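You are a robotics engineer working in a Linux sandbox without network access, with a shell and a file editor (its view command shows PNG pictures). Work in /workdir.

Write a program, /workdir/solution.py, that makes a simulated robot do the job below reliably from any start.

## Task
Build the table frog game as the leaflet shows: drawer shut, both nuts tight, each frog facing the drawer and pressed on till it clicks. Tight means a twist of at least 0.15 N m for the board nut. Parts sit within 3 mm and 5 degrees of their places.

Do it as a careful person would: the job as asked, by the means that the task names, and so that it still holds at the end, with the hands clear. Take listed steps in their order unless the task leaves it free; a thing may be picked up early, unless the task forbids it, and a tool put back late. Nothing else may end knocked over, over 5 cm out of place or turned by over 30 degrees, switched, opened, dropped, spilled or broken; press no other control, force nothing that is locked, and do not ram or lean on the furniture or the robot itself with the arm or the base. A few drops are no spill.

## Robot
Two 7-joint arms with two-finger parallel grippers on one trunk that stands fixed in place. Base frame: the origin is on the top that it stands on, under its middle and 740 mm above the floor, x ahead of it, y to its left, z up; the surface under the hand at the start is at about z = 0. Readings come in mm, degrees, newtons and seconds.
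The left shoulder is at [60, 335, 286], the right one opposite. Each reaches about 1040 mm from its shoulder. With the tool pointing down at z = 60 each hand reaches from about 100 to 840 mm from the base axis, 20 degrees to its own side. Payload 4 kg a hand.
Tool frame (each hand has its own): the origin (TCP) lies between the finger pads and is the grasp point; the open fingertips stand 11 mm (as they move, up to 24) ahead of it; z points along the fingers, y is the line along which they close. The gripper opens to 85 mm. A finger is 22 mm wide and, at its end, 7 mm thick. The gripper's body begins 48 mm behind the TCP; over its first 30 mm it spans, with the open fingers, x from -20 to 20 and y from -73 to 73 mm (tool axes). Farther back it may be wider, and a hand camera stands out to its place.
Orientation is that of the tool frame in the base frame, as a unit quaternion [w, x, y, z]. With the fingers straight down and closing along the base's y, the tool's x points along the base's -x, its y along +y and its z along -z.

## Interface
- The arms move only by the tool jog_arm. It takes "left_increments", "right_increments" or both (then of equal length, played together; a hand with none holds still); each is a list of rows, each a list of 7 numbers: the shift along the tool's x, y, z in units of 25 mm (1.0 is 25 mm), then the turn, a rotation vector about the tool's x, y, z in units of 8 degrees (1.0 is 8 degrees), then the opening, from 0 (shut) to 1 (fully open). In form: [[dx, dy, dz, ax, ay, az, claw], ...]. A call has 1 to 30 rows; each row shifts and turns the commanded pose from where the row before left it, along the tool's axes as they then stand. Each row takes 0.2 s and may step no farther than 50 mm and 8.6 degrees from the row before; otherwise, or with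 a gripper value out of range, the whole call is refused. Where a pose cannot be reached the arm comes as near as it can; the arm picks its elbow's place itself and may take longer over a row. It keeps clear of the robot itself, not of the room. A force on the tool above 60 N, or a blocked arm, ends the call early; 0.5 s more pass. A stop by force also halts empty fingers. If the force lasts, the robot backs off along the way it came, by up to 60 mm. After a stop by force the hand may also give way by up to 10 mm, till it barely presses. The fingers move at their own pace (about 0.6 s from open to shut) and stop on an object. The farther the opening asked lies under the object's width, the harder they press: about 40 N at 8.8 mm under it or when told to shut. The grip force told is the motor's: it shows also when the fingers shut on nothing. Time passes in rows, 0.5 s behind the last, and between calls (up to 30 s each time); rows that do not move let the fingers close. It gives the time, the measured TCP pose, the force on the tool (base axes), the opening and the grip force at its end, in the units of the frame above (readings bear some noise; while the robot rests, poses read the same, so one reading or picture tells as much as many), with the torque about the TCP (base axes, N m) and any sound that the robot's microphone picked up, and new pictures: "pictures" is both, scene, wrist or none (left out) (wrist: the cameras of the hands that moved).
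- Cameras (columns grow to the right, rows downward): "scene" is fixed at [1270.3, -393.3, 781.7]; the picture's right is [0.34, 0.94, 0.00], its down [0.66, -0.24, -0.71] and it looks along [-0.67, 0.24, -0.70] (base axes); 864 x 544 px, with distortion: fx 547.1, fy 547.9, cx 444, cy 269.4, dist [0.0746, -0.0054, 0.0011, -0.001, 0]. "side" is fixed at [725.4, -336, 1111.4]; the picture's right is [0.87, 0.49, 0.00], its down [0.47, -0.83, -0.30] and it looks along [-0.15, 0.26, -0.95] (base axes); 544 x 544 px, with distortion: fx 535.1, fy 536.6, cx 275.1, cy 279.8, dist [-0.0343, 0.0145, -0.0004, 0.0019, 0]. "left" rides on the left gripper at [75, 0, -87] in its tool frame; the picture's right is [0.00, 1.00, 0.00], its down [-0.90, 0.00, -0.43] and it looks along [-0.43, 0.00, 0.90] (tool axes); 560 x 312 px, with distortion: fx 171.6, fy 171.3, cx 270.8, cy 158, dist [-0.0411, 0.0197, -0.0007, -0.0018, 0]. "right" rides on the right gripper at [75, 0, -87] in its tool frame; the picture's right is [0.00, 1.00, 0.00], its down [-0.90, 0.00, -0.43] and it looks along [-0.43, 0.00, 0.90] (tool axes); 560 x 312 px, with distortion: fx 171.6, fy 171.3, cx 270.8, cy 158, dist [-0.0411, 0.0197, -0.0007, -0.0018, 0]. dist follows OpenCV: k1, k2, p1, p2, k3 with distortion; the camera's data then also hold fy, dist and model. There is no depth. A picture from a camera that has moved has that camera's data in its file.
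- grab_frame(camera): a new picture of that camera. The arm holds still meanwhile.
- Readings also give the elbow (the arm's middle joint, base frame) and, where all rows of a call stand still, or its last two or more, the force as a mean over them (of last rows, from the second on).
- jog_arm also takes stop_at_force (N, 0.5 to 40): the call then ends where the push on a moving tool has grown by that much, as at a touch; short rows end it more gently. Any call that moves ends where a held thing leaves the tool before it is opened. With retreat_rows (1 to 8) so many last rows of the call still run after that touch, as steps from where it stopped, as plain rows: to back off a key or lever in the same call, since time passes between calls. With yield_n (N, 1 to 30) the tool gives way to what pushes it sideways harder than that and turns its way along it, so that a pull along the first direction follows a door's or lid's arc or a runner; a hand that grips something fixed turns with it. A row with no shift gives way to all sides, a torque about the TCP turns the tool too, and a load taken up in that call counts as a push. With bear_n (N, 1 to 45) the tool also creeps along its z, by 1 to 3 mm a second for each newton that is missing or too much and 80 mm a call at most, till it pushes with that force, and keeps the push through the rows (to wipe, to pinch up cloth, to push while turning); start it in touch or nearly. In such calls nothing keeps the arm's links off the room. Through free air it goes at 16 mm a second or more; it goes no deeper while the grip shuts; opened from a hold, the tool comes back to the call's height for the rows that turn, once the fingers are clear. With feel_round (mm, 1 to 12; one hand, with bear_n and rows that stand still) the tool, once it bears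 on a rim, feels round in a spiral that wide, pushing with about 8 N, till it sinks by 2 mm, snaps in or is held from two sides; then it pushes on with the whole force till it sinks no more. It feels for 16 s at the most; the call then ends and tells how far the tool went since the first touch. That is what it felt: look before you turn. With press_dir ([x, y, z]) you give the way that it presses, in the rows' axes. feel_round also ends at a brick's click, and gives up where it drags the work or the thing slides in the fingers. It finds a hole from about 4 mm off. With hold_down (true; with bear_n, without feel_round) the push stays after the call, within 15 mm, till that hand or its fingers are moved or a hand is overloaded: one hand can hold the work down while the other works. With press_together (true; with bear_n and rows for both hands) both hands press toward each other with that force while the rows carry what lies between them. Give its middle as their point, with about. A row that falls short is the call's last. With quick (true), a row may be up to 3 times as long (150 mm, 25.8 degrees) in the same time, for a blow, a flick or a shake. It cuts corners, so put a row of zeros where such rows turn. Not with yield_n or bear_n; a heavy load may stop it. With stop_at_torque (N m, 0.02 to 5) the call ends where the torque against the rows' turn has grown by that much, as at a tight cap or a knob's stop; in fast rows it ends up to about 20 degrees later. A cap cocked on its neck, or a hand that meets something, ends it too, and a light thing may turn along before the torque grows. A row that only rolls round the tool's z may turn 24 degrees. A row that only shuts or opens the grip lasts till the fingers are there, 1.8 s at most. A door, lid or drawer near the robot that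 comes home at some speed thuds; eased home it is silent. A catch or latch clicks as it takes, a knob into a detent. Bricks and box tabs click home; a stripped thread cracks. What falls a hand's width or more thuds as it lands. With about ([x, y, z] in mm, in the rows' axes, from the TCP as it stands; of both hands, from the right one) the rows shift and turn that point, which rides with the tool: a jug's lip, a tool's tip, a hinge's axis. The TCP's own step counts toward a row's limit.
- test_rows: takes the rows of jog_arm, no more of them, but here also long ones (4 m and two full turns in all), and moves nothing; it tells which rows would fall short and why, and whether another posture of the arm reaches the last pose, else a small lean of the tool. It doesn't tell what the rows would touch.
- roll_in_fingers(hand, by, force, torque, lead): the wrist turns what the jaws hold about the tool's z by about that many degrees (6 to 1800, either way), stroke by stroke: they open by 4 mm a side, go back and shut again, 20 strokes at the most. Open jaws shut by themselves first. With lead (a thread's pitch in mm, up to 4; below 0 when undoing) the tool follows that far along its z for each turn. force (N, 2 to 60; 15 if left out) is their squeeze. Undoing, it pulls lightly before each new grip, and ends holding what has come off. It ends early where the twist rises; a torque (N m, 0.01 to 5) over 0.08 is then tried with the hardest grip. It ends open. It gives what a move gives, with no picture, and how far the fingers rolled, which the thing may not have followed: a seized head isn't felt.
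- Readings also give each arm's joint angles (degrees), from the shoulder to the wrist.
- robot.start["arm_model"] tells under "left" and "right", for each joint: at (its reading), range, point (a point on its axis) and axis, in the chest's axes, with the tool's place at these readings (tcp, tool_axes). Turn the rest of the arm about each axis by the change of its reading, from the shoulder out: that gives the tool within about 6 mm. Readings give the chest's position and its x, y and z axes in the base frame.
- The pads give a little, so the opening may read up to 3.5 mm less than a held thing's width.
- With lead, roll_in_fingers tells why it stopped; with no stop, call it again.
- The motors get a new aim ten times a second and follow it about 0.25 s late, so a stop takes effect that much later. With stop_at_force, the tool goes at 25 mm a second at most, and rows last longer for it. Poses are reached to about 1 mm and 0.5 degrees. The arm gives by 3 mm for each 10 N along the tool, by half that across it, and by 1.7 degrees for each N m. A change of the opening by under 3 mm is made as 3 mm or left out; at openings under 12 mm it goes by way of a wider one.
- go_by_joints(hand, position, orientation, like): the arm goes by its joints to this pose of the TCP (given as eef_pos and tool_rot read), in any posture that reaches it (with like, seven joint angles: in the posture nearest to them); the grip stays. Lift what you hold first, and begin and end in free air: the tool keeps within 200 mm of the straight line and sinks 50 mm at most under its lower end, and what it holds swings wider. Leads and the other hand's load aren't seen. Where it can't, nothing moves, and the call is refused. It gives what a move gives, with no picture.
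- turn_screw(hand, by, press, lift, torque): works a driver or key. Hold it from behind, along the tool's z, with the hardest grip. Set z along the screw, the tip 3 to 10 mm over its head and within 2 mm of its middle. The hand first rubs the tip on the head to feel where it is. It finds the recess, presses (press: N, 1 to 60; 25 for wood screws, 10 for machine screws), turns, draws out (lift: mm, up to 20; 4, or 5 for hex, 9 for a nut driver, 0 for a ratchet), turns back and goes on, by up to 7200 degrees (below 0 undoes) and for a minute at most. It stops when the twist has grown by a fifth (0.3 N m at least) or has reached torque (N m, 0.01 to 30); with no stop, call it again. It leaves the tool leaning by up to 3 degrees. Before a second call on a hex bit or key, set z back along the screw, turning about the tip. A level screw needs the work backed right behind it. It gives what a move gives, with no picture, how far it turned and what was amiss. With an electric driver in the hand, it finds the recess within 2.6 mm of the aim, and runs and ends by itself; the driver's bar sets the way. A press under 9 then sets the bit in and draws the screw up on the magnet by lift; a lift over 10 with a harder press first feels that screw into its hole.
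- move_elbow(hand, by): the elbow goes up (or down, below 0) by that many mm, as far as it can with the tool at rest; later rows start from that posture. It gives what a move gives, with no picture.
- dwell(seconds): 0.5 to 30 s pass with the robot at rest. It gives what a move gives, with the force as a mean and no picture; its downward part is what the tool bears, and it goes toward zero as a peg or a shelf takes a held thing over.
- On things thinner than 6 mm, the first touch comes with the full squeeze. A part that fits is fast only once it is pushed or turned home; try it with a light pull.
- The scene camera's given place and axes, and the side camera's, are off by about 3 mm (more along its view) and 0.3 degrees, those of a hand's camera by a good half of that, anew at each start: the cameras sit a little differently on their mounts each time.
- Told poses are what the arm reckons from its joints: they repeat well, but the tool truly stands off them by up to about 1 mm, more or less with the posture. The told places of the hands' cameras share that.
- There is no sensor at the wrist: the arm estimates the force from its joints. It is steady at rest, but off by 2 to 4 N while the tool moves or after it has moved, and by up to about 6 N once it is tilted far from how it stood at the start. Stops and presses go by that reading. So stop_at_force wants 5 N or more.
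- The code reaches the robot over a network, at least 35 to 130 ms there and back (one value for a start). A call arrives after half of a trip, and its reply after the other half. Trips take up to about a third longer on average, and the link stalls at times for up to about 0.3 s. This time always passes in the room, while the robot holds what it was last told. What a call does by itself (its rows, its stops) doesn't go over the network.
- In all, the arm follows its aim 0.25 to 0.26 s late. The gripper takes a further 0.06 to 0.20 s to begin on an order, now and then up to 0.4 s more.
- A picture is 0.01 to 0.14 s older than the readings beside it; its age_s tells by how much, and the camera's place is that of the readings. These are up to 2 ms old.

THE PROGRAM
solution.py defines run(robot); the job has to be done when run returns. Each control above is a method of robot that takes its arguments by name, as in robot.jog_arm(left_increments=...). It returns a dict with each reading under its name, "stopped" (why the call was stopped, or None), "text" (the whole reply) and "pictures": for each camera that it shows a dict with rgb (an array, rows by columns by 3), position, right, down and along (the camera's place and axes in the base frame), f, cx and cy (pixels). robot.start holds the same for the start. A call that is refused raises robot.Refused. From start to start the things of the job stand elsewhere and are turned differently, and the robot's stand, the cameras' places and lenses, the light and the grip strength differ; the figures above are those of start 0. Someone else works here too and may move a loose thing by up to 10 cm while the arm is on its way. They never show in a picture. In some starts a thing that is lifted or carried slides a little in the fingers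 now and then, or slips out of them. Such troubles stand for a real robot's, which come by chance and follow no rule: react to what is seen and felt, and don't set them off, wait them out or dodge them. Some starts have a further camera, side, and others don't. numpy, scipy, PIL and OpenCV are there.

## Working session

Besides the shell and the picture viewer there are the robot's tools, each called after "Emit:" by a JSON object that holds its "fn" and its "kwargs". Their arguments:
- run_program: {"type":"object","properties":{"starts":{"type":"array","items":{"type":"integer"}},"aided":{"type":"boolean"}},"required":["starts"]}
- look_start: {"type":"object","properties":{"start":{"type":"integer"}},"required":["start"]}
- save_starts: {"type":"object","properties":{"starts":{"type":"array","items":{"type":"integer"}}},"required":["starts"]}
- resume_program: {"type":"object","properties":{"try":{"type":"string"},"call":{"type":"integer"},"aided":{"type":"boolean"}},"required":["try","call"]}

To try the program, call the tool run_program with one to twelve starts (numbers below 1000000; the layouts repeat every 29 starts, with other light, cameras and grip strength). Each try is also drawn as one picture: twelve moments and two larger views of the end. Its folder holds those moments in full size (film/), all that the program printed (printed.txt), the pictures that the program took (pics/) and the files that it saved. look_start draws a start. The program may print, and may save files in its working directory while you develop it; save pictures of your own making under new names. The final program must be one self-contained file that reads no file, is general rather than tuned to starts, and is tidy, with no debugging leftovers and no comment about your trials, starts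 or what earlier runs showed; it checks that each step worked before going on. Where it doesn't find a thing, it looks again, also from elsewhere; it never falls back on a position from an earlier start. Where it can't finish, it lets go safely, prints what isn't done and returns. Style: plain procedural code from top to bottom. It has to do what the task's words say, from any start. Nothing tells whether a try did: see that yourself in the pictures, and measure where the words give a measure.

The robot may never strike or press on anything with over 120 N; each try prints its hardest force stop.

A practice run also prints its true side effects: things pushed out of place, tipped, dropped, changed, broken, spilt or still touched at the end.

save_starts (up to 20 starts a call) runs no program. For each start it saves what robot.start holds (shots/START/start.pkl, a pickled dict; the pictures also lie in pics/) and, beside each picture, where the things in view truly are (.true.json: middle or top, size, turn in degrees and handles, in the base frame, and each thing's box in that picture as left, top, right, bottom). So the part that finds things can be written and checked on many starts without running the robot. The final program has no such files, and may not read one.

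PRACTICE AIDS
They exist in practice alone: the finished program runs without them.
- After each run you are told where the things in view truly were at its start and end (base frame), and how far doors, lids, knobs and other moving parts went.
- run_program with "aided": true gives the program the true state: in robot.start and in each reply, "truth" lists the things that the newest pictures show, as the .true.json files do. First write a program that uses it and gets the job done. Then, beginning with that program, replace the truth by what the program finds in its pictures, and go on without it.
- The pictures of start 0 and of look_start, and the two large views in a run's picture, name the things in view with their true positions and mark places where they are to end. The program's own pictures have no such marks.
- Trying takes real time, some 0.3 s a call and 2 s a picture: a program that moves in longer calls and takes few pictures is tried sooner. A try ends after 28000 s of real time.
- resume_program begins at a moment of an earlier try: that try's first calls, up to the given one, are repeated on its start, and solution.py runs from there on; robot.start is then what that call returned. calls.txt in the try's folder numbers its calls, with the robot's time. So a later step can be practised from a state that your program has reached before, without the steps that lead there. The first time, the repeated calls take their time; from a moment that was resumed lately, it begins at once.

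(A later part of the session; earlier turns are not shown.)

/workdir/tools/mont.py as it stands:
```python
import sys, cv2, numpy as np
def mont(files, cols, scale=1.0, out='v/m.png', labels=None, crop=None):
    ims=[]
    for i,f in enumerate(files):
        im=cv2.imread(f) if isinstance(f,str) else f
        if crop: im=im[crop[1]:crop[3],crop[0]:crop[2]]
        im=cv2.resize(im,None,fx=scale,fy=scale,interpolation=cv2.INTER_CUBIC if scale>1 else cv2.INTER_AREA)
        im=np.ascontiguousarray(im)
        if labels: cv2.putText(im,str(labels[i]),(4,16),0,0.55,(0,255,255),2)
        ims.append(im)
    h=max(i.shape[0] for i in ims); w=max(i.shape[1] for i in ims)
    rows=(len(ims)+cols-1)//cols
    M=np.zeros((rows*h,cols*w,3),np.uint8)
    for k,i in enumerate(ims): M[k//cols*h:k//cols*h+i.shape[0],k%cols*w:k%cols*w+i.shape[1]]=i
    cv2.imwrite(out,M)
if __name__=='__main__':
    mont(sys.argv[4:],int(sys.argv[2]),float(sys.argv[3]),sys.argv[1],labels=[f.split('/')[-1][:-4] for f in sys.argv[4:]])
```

```bash
cd /workdir && cat dev/j_job.py dev/x_dbg.py dev/t8.py dev/t9.py dev/t10.py; cat tools/ed.py tools/build.py tools/vw.py tools/lg.sh
```

```text
# ---------------------------------------------------------------- the job

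PLACES = {  # in the leaflet's order: what each part goes into, its pose in that, and how deep it goes in
    "drawer": ("cabinet", shift(0, -25, 11), 126),
    "divider 1": ("drawer", flat(-26, 17, 90, 5), 29), "divider 2": ("drawer", flat(26, 17, 90, 5), 29),
    "board": ("cabinet", shift(0, -12.5, 62), 14),
    "nut 1": ("cabinet", shift(-88, -42, 70), 6), "nut 2": ("cabinet", shift(88, -42, 70), 6),
    "small frog 1": ("board", shift(-60, 32.5, 8), 7), "small frog 2": ("board", shift(60, 32.5, 8), 7),
    "big frog": ("board", shift(0, 32.5, 8), 7),
    "wheel": ("board", shift(0, -27.5, 16.3), 11),
    "backboard": ("cabinet", shift(0, 63, 62), 18)}
WORKROOM = [block(-95, 95, -75, 75, 0, 150), block(-100, 100, -255, -75, 0, 150),  # the cabinet and the drawer's way to it
            block(-88, 88, -42, -42, 250, 400, 100)]  # the hand as it turns the nuts


def home_of(name):
    base, goal, _ = PLACES[name]
    return pose_of(base) @ goal


def track_of(name):
    """The poses through which a part is led to its place."""
    if name == "drawer":
        return [home_of(name) @ shift(0, -out, up) for out, up in ((140, 70), (140, 2), (90, 2), (35, 2))]
    return [raised(home_of(name), height) for height in (PLACES[name][2] + 55, PLACES[name][2] + 15, 0)]


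def is_in(name):
    return S["things"][name]["on"] == PLACES[name][0]


def sits(name):
    """Whether a part is in its place, as last seen; a nut or the wheel may be turned about its axis."""
    home, T = home_of(name), pose_of(name)
    far = np.linalg.norm(apply(home, kind_of(name)["middle"]) - apply(T, kind_of(name)["middle"]))
    axes = {"nut": [2], "wheel": [0]}.get(S["things"][name]["kind"], [0, 1, 2])
    return is_in(name) and far < 2.5 and all(home[:3, i] @ T[:3, i] > np.cos(np.radians(4)) for i in axes)


def can_be_built():
    """Whether, with the cabinet where it is now thought to be, each part can be led to its place in its turn."""
    for name, (base, _, _) in PLACES.items():
        options = workable(name, finals(name), track_of(name), "put")
        if not options or (name == "backboard" and not takings(name, options)):
            return False
        put(name, home_of(name), base)
    return True


def plan_workplace():
    """A pose for the cabinet with room to work on it, and the loose things that are in the way there."""
    now = on_table(KINDS["cabinet"], pose_of("cabinet"))
    poses = np.concatenate([[now], *table_poses(80, 25, range(0, 360, 15))])
    cost = awkwardness(poses[:, :2, 3]) + 0.01 * np.linalg.norm(poses[:, :2, 3] - now[:2, 3], axis=1) + 25
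    cost[0] -= 25
    loose = [name for name in PLACES if S["things"][name]["on"] is None and name != "drawer"]
    fixed = clearance(poses, WORKROOM, thing_blocks("cabinet", *loose) + POST + [column(hand) for hand in HANDS], 60.0)
    cost += np.where((fixed > 8) & on_known_table((poses @ shift(0, -170))[:, :2, 3], 50), 0.3 * (60 - fixed), np.inf)
    keep = np.flatnonzero(np.isfinite(cost))
    in_way = np.array([clearance(poses[keep], WORKROOM, placed(pose_of(name), kind_of(name)["blocks"])) < 8 for name in loose])
    cost = cost[keep] + np.array([50 if name == "board" else 25 for name in loose]) @ in_way
    taking = takings("cabinet", options_for("cabinet"))
    things = S["things"]
    for i in np.argsort(cost)[:40]:
        T, blocking = poses[keep[i]], [name for name, hit in zip(loose, in_way[:, i]) if hit]
        S["things"] = {name: {**thing, "pose": AWAY} if name in blocking else dict(thing) for name, thing in things.items()}
        movable = keep[i] == 0 or workable("cabinet", taking, downward(T), "put")
        put("cabinet", T)
        usable = movable and can_be_built()
        S["things"] = things
        if usable:
            DBG('workplace', P(T), 'stay' if keep[i] == 0 else 'move', blocking, '%.0f' % cost[i])
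            return T, blocking, keep[i] > 0
    raise Trouble("there is no room to work on the cabinet")


def place_cabinet():
    """Makes room to work on the cabinet, by moving it or what lies near it."""
    for _ in range(6):
        T, blocking, move = plan_workplace()
        if blocking:
            move_aside(blocking[0], finals(blocking[0]), placed(T, WORKROOM))
        elif move:
            set_down(fetch("cabinet", downward(T)), T)
        else:
            return
    raise Trouble("the cabinet didn't get to a place with room")


def leave(hand, T):
    """Lets go of a part that has been put in, and looks how it sits."""
    name = held_by(hand)
    let_go(hand)
    put(name, T, PLACES[name][0])
    locate(look(hand), name)
    DBG('  left', name, D(inv(home_of(name)) @ pose_of(name)))


def fit_drawer(name):
    """Slides the drawer in as far as the fingers allow, then pushes it shut by its knob."""
    base, goal, depth = PLACES[name]
    if not is_in(name):
        place_cabinet()
        hand = fetch(name, track_of(name))
        aim(hand, base, shift(0, -140, 15) @ goal)
        insert(hand, base, shift(0, -36, 2) @ goal, depth - 36, np.array([0.0, 1.0, 0.0]))
        leave(hand, home_of(name) @ shift(0, -35))
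    pushes = grips((0, -87, 17), 0, 90, (0,), 0) + grips((0, -88, 17), 0, 90, (-15, 15, -30, 30), 0)
    home = home_of(name)
    hand, push = reach_for(name, pushes, [home, pose_of(name) @ shift(0, -12)])
    glide(hand, home @ shift(0, 4) @ push, pace=4, stop_at_force=8)
    DBG('  pushed', D(inv(home) @ tool(hand) @ inv(push)), S["now"][hand + "_ft_force"])
    put(name, home @ shift(0, min(0, (inv(home) @ tool(hand) @ inv(push))[1, 3])), base)
    back = shift(*-15 * home[:3, 1]) @ tool(hand)
    glide(hand, back, backed(back, 70), pace=15)
    S["lost"].add(name)


def lower_in(name):
    """Lowers a part into its place."""
    hand = fetch(name, track_of(name))
    insert(hand, *PLACES[name])
    if name == "backboard": DBG('  deeper', glide(hand, raised(tool(hand), -15), pace=3, stop_at_force=7), D(inv(home_of(name)) @ pose_of(name)))
    leave(hand, home_of(name))


def fit_nut(name):
    """Sets a nut on its stud and turns it down till it is tight."""
    base, goal, depth = PLACES[name]
    if is_in(name):
        hand, _ = reach_for(name, finals(name), [raised(home_of(name), 3.5)])
    else:
        hand = fetch(name, track_of(name))
        aim(hand, base, raised(goal, depth + 4))
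        glide(hand, holding(name, home_of(name)), pace=3, stop_at_force=6)
        DBG('  nut down', D(inv(home_of(name)) @ pose_of(name)), S["now"][hand + "_ft_force"])
        look_at_work(hand, base, 1)
        put(name, raised(home_of(name), depth), base)
    height = finals(name)[0]["pose"][2, 3] + 3.5
    S["claw"][hand] = 38
    for _ in range(5):
        stopped = call("roll_in_fingers", hand=hand, by=1800, force=20, torque=0.25, lead=1)
        DBG('  rolled', D(inv(home_of(name) @ shift(0, 0, height)) @ tool(hand) @ DOWN), opening_of(hand))
        if stopped:
            break
        glide(hand, home_of(name) @ flat(0, 0, yaw_of(inv(home_of(name)) @ tool(hand) @ DOWN), height) @ DOWN, pace=2)
    if "twist" in str(stopped):
        put(name, home_of(name), base)
        S["fast"].add(name)
    glide(hand, backed(tool(hand), 70), pace=15)
    locate(look(hand), name)
    DBG('  left', name, D(inv(home_of(name)) @ pose_of(name)))


def fit_frog(name):
    """Sets a frog on its peg, then takes it by its haunches and presses on its foot till it clicks."""
    base, goal, depth = PLACES[name]
    clicks = S["clicks"]
    presses = kind_of(name)["presses"]
    if is_in(name):
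        hand, _ = reach_for(name, presses, [home_of(name)])
    else:
        hand = fetch(name, track_of(name))
        insert(hand, base, raised(goal, 2), depth - 2)
        put(name, pose_of(name), base)
        set_claw(hand, presses[0]["gape"])
        glide(hand, raised(tool(hand), 11.5), pace=4)
    set_claw(hand, 0)
    DBG('  haunches', D(inv(home_of(name) @ presses[0]["pose"]) @ tool(hand)), opening_of(hand), presses[0]["width"])
    for force in (12, 18, 24, 30, 37, 45, 45):
        if S["clicks"] == clicks:
            bear(hand, -UP, force, 8)
            DBG('  pressed', force, (inv(home_of(name)) @ tool(hand) @ shift(0, 0, fingertip(opening_of(hand))))[:3, 3], S["now"][hand + "_ft_force"], opening_of(hand))
    if S["clicks"] == clicks:
        T = tool(hand)
        play(hand, [shift(*(0.5 + i / 15) * np.array([np.cos(i * 0.8), np.sin(i * 0.8), 0])) @ T for i in range(30)], bear_n=45)
        DBG('  wiggled', (inv(home_of(name)) @ tool(hand) @ shift(0, 0, fingertip(opening_of(hand))))[:3, 3], S["now"][hand + "_ft_force"], opening_of(hand))
    if S["clicks"] > clicks:
        S["fast"].add(name)
    look(hand)
    set_claw(hand, presses[0]["gape"])
    glide(hand, backed(tool(hand), 70), pace=15)
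    locate(look(hand), name)
    DBG('  left', name, D(inv(home_of(name)) @ pose_of(name)))


def is_done(name):
    return sits(name) and (name in S["fast"] or not name.startswith(("nut", "small frog", "big frog")))


def get_ready(name):
    """Before a part is worked on: finds what was lost and empties the hands of anything else."""
    find_lost()
    for hand in HANDS:
        if held_by(hand) not in (None, name) and not (held_by(hand) == "cabinet" and name == "drawer"):
            move_aside(held_by(hand), finals(held_by(hand)))


def build(name):
    """Works on a part until it is seen to be in its place."""
    step = {"drawer": fit_drawer, "nut": fit_nut, "small frog": fit_frog, "big frog": fit_frog}.get(S["things"][name]["kind"], lower_in)
    for _ in range(5):
        try:
            get_ready(name)
            if is_done(name):
                return
            step(name)
        except Trouble as trouble:
            print(f"{name}: {trouble}")
            DBG('TROUBLE', name, trouble)
    raise Trouble(f"the {name} didn't get into its place")


import pickle, time, sys, os
np.set_printoptions(precision=2, suppress=True, linewidth=170)
def P(T):
    return '[%.1f %.1f %.1f | yaw %.1f tilt %.1f]' % (*T[:3, 3], yaw_of(T), np.degrees(np.arccos(min(1, abs(T[2, 2])))))
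def D(T):
    return '[%.2f %.2f %.2f | %.2f %.2f %.2f]' % (*T[:3, 3], *rotvec(T))
def DBG(*a):
    line = '%6.1f c%d ' % (S['now'].get('t', 0), S.get('calls', 0)) + ' '.join(str(x) for x in a)
    if S.get('log'): open('log.txt', 'a').write(line + '\n')
    else: print(line)
TRUE_KIND = {'frog game cabinet': 'cabinet', 'lane drawer': 'drawer', 'lane divider': 'divider', 'painted backboard': 'backboard', 'hole board': 'board', 'mill wheel': 'wheel', 'board nut': 'nut', 'big brass frog': 'big frog', 'small brass frog': 'small frog', 'leaflet': 'leaflet', 'board holder': 'holder'}
def things_from_truth(truth):
    S['things'] = {}
    count = {}
    for t in truth:
        k = TRUE_KIND[t['name']]; count[k] = count.get(k, 0) + 1
        name = k + ' %d' % count[k] if k in ('divider', 'nut', 'small frog') else k
        T = flat(*t['centre'][:2], t['yaw'], 10 if k in ('divider', 'backboard') else 0)
        S['things'][name] = {'kind': k, 'on': None, 'pose': T, 'true': t}
    if 'holder' not in S['things']:
        S['things']['holder'] = {'kind': 'holder', 'on': None, 'pose': pose_of('backboard') @ shift(0, -50, -10)}
def save_view(name, view):
    pickle.dump({k: v for k, v in view.items() if k != 'soft'}, open(name + '.pkl', 'wb'))
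class Spy:
    """counts calls and logs stops"""
    def __init__(self, robot): self.robot = robot; self.Refused = robot.Refused; self.start = robot.start
    def __getattr__(self, name):
        def f(**k):
            S['calls'] = S.get('calls', 0) + 1
            try: r = getattr(self.robot, name)(**k)
            except self.Refused as e:
                S['calls'] -= 1; DBG('    REFUSED', name, e, {a: np.round(b, 1) for a, b in k.items() if 'increments' not in a and a != 'hand'}, 'from', joints(k['hand']) if 'hand' in k else ''); raise
            extra = [l for l in r.get('text', '').split('\n') if l and not l.startswith(('left_', 'right_', 't:', 'chest')) and 'joints allow' not in l] if name != 'grab_frame' else []
            if r.get('stopped') or extra: DBG('    <%s>' % name, {a: b for a, b in k.items() if 'increments' not in a and a not in ('position', 'orientation', 'like')}, ' / '.join(extra).replace('the force on the tool changed by as much as was asked', 'touch').replace("; the commanded pose now lies on the row's line, as far along as the tool got", '')[:600])
            return r
        return f
_look = look
def look(camera):
    v = _look(camera)
    S['pics'] = S.get('pics', 0) + 1
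    if S.get('log'):
        w = {k: x for k, x in v.items() if k not in ('soft',)}; w['things'] = {n: dict(t) for n, t in S['things'].items()}; w['poses'] = {n: pose_of(n) for n in S['things']}; w['S'] = {k: x for k, x in S.items() if k not in ('robot', 'now', 'ground')}; w['now'] = {k: x for k, x in S['now'].items() if k not in ('pictures', 'truth', 'arm_model')}
        pickle.dump(w, open('v%04d.pkl' % S['calls'], 'wb'))
    return v
def checkpoint(name):
    pickle.dump({k: v for k, v in S.items() if k not in ('robot', 'now', 'ground')}, open('ck_%s.pkl' % name.replace(' ', '_'), 'wb'))
    DBG('== checkpoint', name, 'cpu %.0f' % time.process_time(), 'pics', S.get('pics'))
def dev_begin(robot, ck=None):
    if ck:
        d = pickle.load(open(ck, 'rb')); S.update(d.get('S', d)); S.update(robot=Spy(robot), now=robot.start, ground=TABLE)
        robot.start.setdefault('pictures', {}); robot.start['pictures'] = dict.fromkeys(['scene'])
    else: begin(Spy(robot))
    S['log'] = True


def true_report():
    truth = {}
    for camera in ('scene', 'side', 'left', 'right'):
        try: r = S['robot'].robot.grab_frame(camera=camera)
        except Exception as e: continue
        for t in r.get('truth') or []: truth[t['name'], tuple(t['centre'])] = t
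    pickle.dump(list(truth.values()), open('truth_end.pkl', 'wb'))


def build_from(first):
    try:
        for name in list(PLACES)[list(PLACES).index(first):]:
            build(name); checkpoint(name)
        print('ALL DONE')
    except Trouble as t: print('GAVE UP', t)
    true_report()


def run(robot):
    dev_begin(robot)
    survey(); checkpoint('survey')
    build_from('drawer')


def run(robot):
    dev_begin(robot)
    survey(); checkpoint('survey')
    for name, step in (('backboard', lower_in), ('small frog 1', fit_frog), ('big frog', fit_frog), ('small frog 2', fit_frog)):
        for _ in range(3):
            try:
                get_ready(name); step(name); checkpoint(name); break
            except Trouble as t: DBG('TROUBLE', name, t)
    true_report()

def sub(f,a,b,n=1):
    p=f'/workdir/dev/{f}.py'; s=open(p).read(); assert s.count(a)>=1,(f,a); open(p,'w').write(s.replace(a,b) if n==0 else s.replace(a,b,n))
def redef(f,name,text):
    import re
    p=f'/workdir/dev/{f}.py'; s=open(p).read(); m=re.search(r'^def %s\(.*?(?=\n\n\n|\Z)'%name,s,re.S|re.M); assert m,(f,name)
    tail=s[m.end():]; open(p,'w').write(s[:m.start()]+text.strip('\n')+(tail if tail else '\n') if text.strip() else s[:m.start()]+tail.lstrip('\n'))
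import sys,glob
LIB=['a_math','b_kin','c_shapes','c_parts','d_edges','e_space','f_move','g_see','h_find','i_handle','j_job']
import os
def source(*tails):
    return ''.join(open(f'/workdir/dev/{f}.py').read() for f in LIB+list(tails) if os.path.exists(f'/workdir/dev/{f}.py'))
if __name__=='__main__':
    open('/workdir/solution.py','w').write(source(*sys.argv[1:]))
# usage: vw.py run_start cols scale names(comma|all|none) call call ...   (crop with name list if 'c' prefix)
exec(open('/workdir/tools/lib.py').read())
run,cols,sc,which=sys.argv[1],int(sys.argv[2]),float(sys.argv[3]),sys.argv[4]
crop=which.startswith('@'); which=which.lstrip('@')
ims=[]; have=[int(n[1:]) for n in names(run,'v0')+names(run,'v1')]
calls=[]
for a in sys.argv[5:]:
    if '-' in a: lo,hi=map(int,a.split('-')); calls+=[c for c in have if lo<=c<=hi]
    else: calls.append(max(c for c in have if c<=int(a)))
for c in calls:
    v=V(run,'v%04d'%c); ns=list(v['poses']) if which=='all' else [] if which=='none' else which.split(',')
    items=[(KINDS[v['things'][n]['kind']],v['poses'][n],[b for m in v['poses'] if m!=n for b in placed(v['poses'][m],KINDS[v['things'][m]['kind']]['blocks'])]) for n in ns]
    ims.append(draw(v,items,s=sc,crop='auto' if crop else None))
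mont(ims,cols,1,'/workdir/v/m.png',labels=calls)
#!/bin/bash
# lg.sh run start from_pattern [nlines]
f=/workdir/runs/$(printf %03d $1)_start$2/log.txt
n=$(grep -n -m1 -- "$3" $f | cut -d: -f1)
sed -n "${n:-1},\$p" $f | head -${4:-60} | cut -c1-${5:-190}
```

```bash
cd /workdir && for f in runs/0{1[5-9],20,21}_start*/log.txt; do grep -A8 "pick .*frog" $f | grep -E "pick .*frog|grasp|slipped" | awk -v f=$f '/pick/{k=$4" "$5" "$6; match($0,/, [0-9]+\)/); idx=substr($0,RSTART+2,RLENGTH-3); match($0,/yaw [-0-9.]+ tilt [0-9.]+/); t=substr($0,RSTART,RLENGTH)} /grasp/{if(k!=""){match($0,/opening.*/); printf "%s %s idx %s %s %s\n", substr(f,6,11), k, idx, t, substr($0,RSTART+8,12)}; k=""} /slipped/{print "   SLIP"}'; done | awk '{print}' | grep -v "tilt 0.[0-9]" | cut -c1-110 | head -40; grep -h "haunches" runs/021*/log.txt | cut -c1-110
```

```text
019_start20 small frog 1 idx 25 yaw -61.9 tilt 78.4 33.8 of 32 [
019_start20 small frog 2 idx 31 yaw 171.5 tilt 78.2 31.7 of 32 [
019_start20 small frog 2 idx 26 yaw 51.8 tilt 78.2 34.6 of 32 [
019_start20 big frog ('big idx 31 yaw -38.3 tilt 77.8 43.9 of 46 [
019_start20 big frog ('big idx 25 yaw 52.4 tilt 78.0 48.2 of 46 [
020_start0/ small frog 1 idx 26 yaw -93.3 tilt 78.5 34.0 of 32 4
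020_start2/ small frog 1 idx 26 yaw -160.7 tilt 77.8 33.8 of 32 3
020_start2/ small frog 2 idx 28 yaw -155.9 tilt 77.5 31.3 of 32 3
020_start20 small frog 1 idx 25 yaw -60.2 tilt 78.4 33.8 of 32 4
020_start20 small frog 2 idx 30 yaw 170.9 tilt 78.0 31.7 of 32 4
020_start20 small frog 2 idx 26 yaw -38.9 tilt 77.9 33.8 of 32 4
020_start4/ small frog 1 idx 33 yaw 177.1 tilt 77.9 31.3 of 32 3
020_start4/ small frog 1 idx 26 yaw 133.3 tilt 77.8 33.8 of 32 3
   SLIP
020_start4/ small frog 1 idx 25 yaw -80.9 tilt 78.6 32.0 of 32 3
020_start7/ small frog 2 idx 31 yaw 6.8 tilt 78.4 31.6 of 32 4
021_start0/ small frog 1 idx 88 yaw -90.6 tilt 78.2 34.0 of 32 3
   SLIP
021_start0/ small frog 1 idx 102 yaw -45.2 tilt 81.9 31.3 of 32 3
021_start0/ small frog 1 idx 100 yaw -17.1 tilt 78.5 33.5 of 32 3
021_start0/ big frog ('big idx 87 yaw 114.5 tilt 77.9 48.1 of 46 3
021_start20 small frog 1 idx 87 yaw -62.2 tilt 78.4 33.8 of 32 4
021_start20 big frog ('big idx 88 yaw -38.3 tilt 77.7 47.9 of 46 4
   SLIP
021_start3/ small frog 1 idx 88 yaw -1.0 tilt 77.8 33.9 of 32 4
021_start3/ big frog ('big idx 92 yaw 40.3 tilt 77.9 44.1 of 46 4
021_start3/ big frog ('big idx 88 yaw 41.9 tilt 76.9 45.5 of 46 4
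021_start4/ small frog 1 idx 92 yaw 176.3 tilt 78.2 31.7 of 32 3
021_start4/ small frog 1 idx 87 yaw -94.1 tilt 78.0 34.6 of 32 3
   SLIP
021_start4/ small frog 1 idx 8 yaw -69.7 tilt 89.6 31.7 of 32 3
021_start4/ big frog ('big idx 94 yaw -127.5 tilt 77.8 43.9 of 46 3
021_start4/ big frog ('big idx 88 yaw -48.9 tilt 77.9 47.9 of 46 3
 396.6 c171   haunches [3.68 -0.18 -2.73 | 0.00 -15.09 2.29] 25.1 28.93913043478261
 550.6 c242   haunches [2.54 0.58 -1.63 | 0.12 -15.45 0.07] 35.6 41.6
 364.2 c134   haunches [-0.78 -0.42 -0.77 | -0.21 0.60 -0.72] 25.2 28.93913043478261
 503.9 c192   haunches [0.30 -0.02 0.32 | -0.57 0.49 -16.85] 36.7 41.6
 303.9 c123   haunches [0.30 -0.53 -0.84 | -0.10 0.60 -0.18] 25.2 28.93913043478261
 427.5 c197   haunches [-0.98 -0.44 -1.06 | -0.20 0.65 16.14] 36.8 41.6
 402.6 c164   haunches [6.20 0.65 -2.25 | 1.65 -25.56 13.86] 25.9 28.93913043478261
 526.6 c236   haunches [0.00 -0.76 -0.16 | -0.06 0.76 -0.31] 35.6 41.6
```

```bash
cd /workdir && cat tools/lib.py | head -70; cat /tmp/t14.py; cat tools/slides.py | head -40
```

```text
import sys,pickle,glob,os,json
sys.path.insert(0,'/workdir/tools')
from mont import mont
import build as builder
exec(compile(builder.source('x_dbg'),'/tmp/lib_src.py','exec')); open('/tmp/lib_src.py','w').write(builder.source('x_dbg'))
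class Fake:
    class Refused(Exception): pass
def true_things(s):
    out={}
    for f in sorted(glob.glob(f'/workdir/shots/{s}/pics/*.true.json')):
        for t in json.load(open(f))['things']: out[(t['name'],tuple(t['centre']))]=t
    return list(out.values())
def load_start(s):
    r=Fake(); r.start=pickle.load(open(f'/workdir/shots/{s}/start.pkl','rb')); begin(r); things_from_truth(true_things(s)); return r
def rundir(run):
    a=str(run).split('_'); return glob.glob('/workdir/runs/%03d_start%s'%(int(a[0]),a[1] if len(a)>1 else '*'))[0]
def V(run,n):
    v=pickle.load(open(rundir(run)+f'/{n}.pkl','rb')); v['soft']=cv2.GaussianBlur(np.float32(v['rgb']),(0,0),0.6); return v
def names(run,pre): return [os.path.basename(f)[:-4] for f in sorted(glob.glob(rundir(run)+f'/{pre}*.pkl'))]
def draw(v,items=(),s=2,crop=None,pad=25,blocks=()):
    im=cv2.resize(v['rgb'][...,::-1],None,fx=s,fy=s,interpolation=cv2.INTER_CUBIC); allp=[]
    for it in items:
        part,T=it[:2]
        p,a=visible_outline(v,part,T,it[2] if len(it)>2 else ())
        if not len(p): continue
        uv=project(v,apply(T,p))[0]; allp.append(uv)
        for q in uv: cv2.circle(im,(int((q[0]+.5)*s*16-8),int((q[1]+.5)*s*16-8)),14,(255,0,255),-1,cv2.LINE_AA,4)
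    for fr,hf,r in blocks:
        hf=hf+r; o=cage(-hf[0],hf[0],-hf[1],hf[1],-hf[2],hf[2],1.5); uv,d=project(v,apply(fr,o[:,:3]))
        for q in uv[d>10]: cv2.circle(im,(int((q[0]+.5)*s),int((q[1]+.5)*s)),0,(0,255,0),-1)
    if isinstance(crop,str) and allp:
        a=np.vstack(allp); crop=[*np.maximum(a.min(0)-pad,0).astype(int),*(a.max(0)+pad).astype(int)]
    if crop is not None and not isinstance(crop,str): im=im[int(max(0,crop[1])*s):int(crop[3]*s),int(max(0,crop[0])*s):int(crop[2]*s)]
    return im

def restore(run,c):
    have=[int(n[1:]) for n in names(run,'v0')+names(run,'v1')]; c=max(h for h in have if h<=c)
    v=V(run,'v%04d'%c); S.update(v['S']); S['ground']=TABLE; S['log']=False
    if 'now' in v: S['now']=v['now']; return v
    S['now']={'t':0}
    for h in HANDS:
        side=1 if h=='left' else -1; T=v['tool'] if h==v['camera'] else flat(300, 450 * side, 180 + 30 * side, 430) @ DOWN
        x,y,z,w=Rotation.from_matrix(T[:3,:3]).as_quat()
        S['now'].update({h+'_eef_pos':T[:3,3]-S['bias'][h],h+'_tool_rot':[w,x,y,z],h+'_gripper_width':S['things'][held_by(h)]['grip']['width'] if held_by(h) else 85, h+'_joint angles':np.zeros(7)})
        if held_by(h): q=follow(h,S['things'][held_by(h)]['grip']['take'],T,10)[0][0]
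        else: q=postures_for(h,[[T]],[TABLE])[0][0]
        S['now'][h+'_joint angles']=q
    return v
exec(open('/workdir/tools/lib.py').read())
def layout(s):
    load_start(s); S['failures']={}
    for n,t in S['things'].items():
        if 'frog' in n and t['true']['tilt']>30: t['pose']=t['pose']@shift(*-apply(KINDS[t['kind']]['rests'][1],KINDS[t['kind']]['middle'])*[1,1,0])@KINDS[t['kind']]['rests'][1]
    ds=sorted(('divider 1','divider 2'),key=lambda n:(inv(pose_of('holder'))@pose_of(n))[1,3]); Ts=[pose_of(n) for n in ds]
    for n,T in zip(('divider 1','divider 2','backboard'),Ts+[pose_of('backboard')]): put(n,T,'holder')
    S["table"]=known_table()
if __name__=='__main__':
  for s in map(int,sys.argv[1:]):
    layout(s); t=time.time()
    try:
        T,bl,mv=plan_workplace(); dt=time.time()-t
        for b in bl: put(b,AWAY)
        put('cabinet',T); out=[]
        for n in PLACES:
            ending=workable(n,finals(n),track_of(n),'put')
            if n not in bl:
                tk=takings(n,options_for(n)); d=takings(n,ending)
                out.append(n[:3]+(':%.0f'%d[0]['cost'] if d else ':S%.0f'%plan_stopover(n,tk,ending,())[0]))
            put(n,home_of(n),PLACES[n][0])
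        print('   ',s,'%.1fs'%dt,*out)
    except Trouble as e: print(s,e)
import re,sys,glob,numpy as np
for f in sorted(glob.glob('/workdir/runs/%03d_start*/log.txt'%int(sys.argv[1]))):
    prev=None; out=[]; picks=0
    for l in open(f):
        m=re.match(r'\s*([\d.]+) c(\d+)\s+(.*)',l)
        if not m: continue
        t,c,r=float(m[1]),m[2],m[3]
        if r.startswith('grasp'): t0=t; prev=np.zeros(6); picks+=1
        if r.startswith('held'):
            k=re.match(r'held (.*) ([\d.]+) \[(.*)\]',r); v=np.array(k[3].replace('|','').split(),float)
            if prev is not None and (np.abs(v-prev)[:3].max()>2 or abs(v-prev)[4]>3): out.append('%s +%.0fs c%s %s'%(k[1],t-t0,c,np.round(v-prev,1)[[0,2,4]]))
            prev=v
        if 'slipped' in r: out.append('DROP %s +%.0fs c%s'%(r[8:20],t-t0,c))
        if "isn't where" in r or 'has moved' in r: out.append('MOVED %s c%s'%(r[8:],c))
    print(f.split('/')[-2],picks,'picks;','; '.join(out))
```

```bash
cd /workdir && python3 - <<'E'
import json
for t in json.load(open('shots/0/pics/000_scene.true.json'))['things']:
    if 'frog' in t['name'] or 'back' in t['name']: print(t)
E
grep -h "pick .*frog" runs/021_start{0,3,4}/log.txt | cut -c1-150 | head -5; ls runs | tail -20 | tr '\n' ' '; du -sh runs
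```

```text
{'name': 'frog game cabinet', 'centre': [471.0, 63.0, 40.0], 'size': [190.0, 150.0, 80.0], 'yaw': 19.0, 'tilt': 0, 'foot_top_z': [0.0, 80.0], 'box': [462, 175, 580, 276]}
{'name': 'painted backboard', 'centre': [706.0, 105.0, 74.0], 'size': [180.0, 8.0, 128.0], 'yaw': -22.0, 'tilt': 0, 'foot_top_z': [10.0, 138.0], 'box': [583, 222, 618, 343]}
{'name': 'big brass frog', 'centre': [409.0, -207.0, 19.0], 'size': [46.0, 49.0, 56.0], 'yaw': 114.0, 'tilt': 103, 'foot_top_z': [-15.0, 53.0], 'box': [378, 230, 401, 257]}
{'name': 'small brass frog', 'centre': [408.0, -121.0, 14.0], 'size': [32.0, 35.0, 43.0], 'yaw': -92.0, 'tilt': 102, 'foot_top_z': [-11.0, 38.0], 'box': [420, 222, 438, 244]}
{'name': 'small brass frog', 'centre': [175.0, -116.0, 14.0], 'size': [32.0, 35.0, 43.0], 'yaw': -78.0, 'tilt': 102, 'foot_top_z': [-11.0, 38.0], 'box': [392, 164, 407, 184]}
 246.0 c86 pick small frog 1 ('small frog 1', 'right', 88) 38 [390.1 -108.6 17.8 | yaw -90.6 tilt 78.2] [410.6 -125.0 26.9 | yaw -39.3 tilt 44.8]
 310.1 c114 pick small frog 1 ('small frog 1', 'right', 102) 15 [324.5 -100.4 16.5 | yaw -45.2 tilt 81.9] [328.3 -88.1 32.2 | yaw 72.7 tilt 18.1]
 331.8 c131 pick small frog 1 ('small frog 1', 'right', 100) 33 [335.7 -139.9 18.0 | yaw -17.1 tilt 78.5] [326.8 -115.3 27.2 | yaw 109.9 tilt 44.5]
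 361.6 c149 pick small frog 1 ('small frog 1', 'right', 6) 65 [309.3 -121.8 0.1 | yaw -178.7 tilt 0.0] [309.3 -118.0 28.2 | yaw 91.3 tilt 15.0]
 411.2 c180 pick big frog ('big frog', 'left', 87) 37 [435.9 -211.0 24.6 | yaw 114.5 tilt 77.9] [409.9 -204.9 30.2 | yaw -13.3 tilt 57.1]
014_start4 015_start20 016_start20 017_start20 018_start20 019_start20 020_start0 020_start2 020_start20 020_start3 020_start4 020_start6 020_start7 020_start9 021_start0 021_start2 021_start20 021_start3 021_start4 021_start7 2.0G	runs
```

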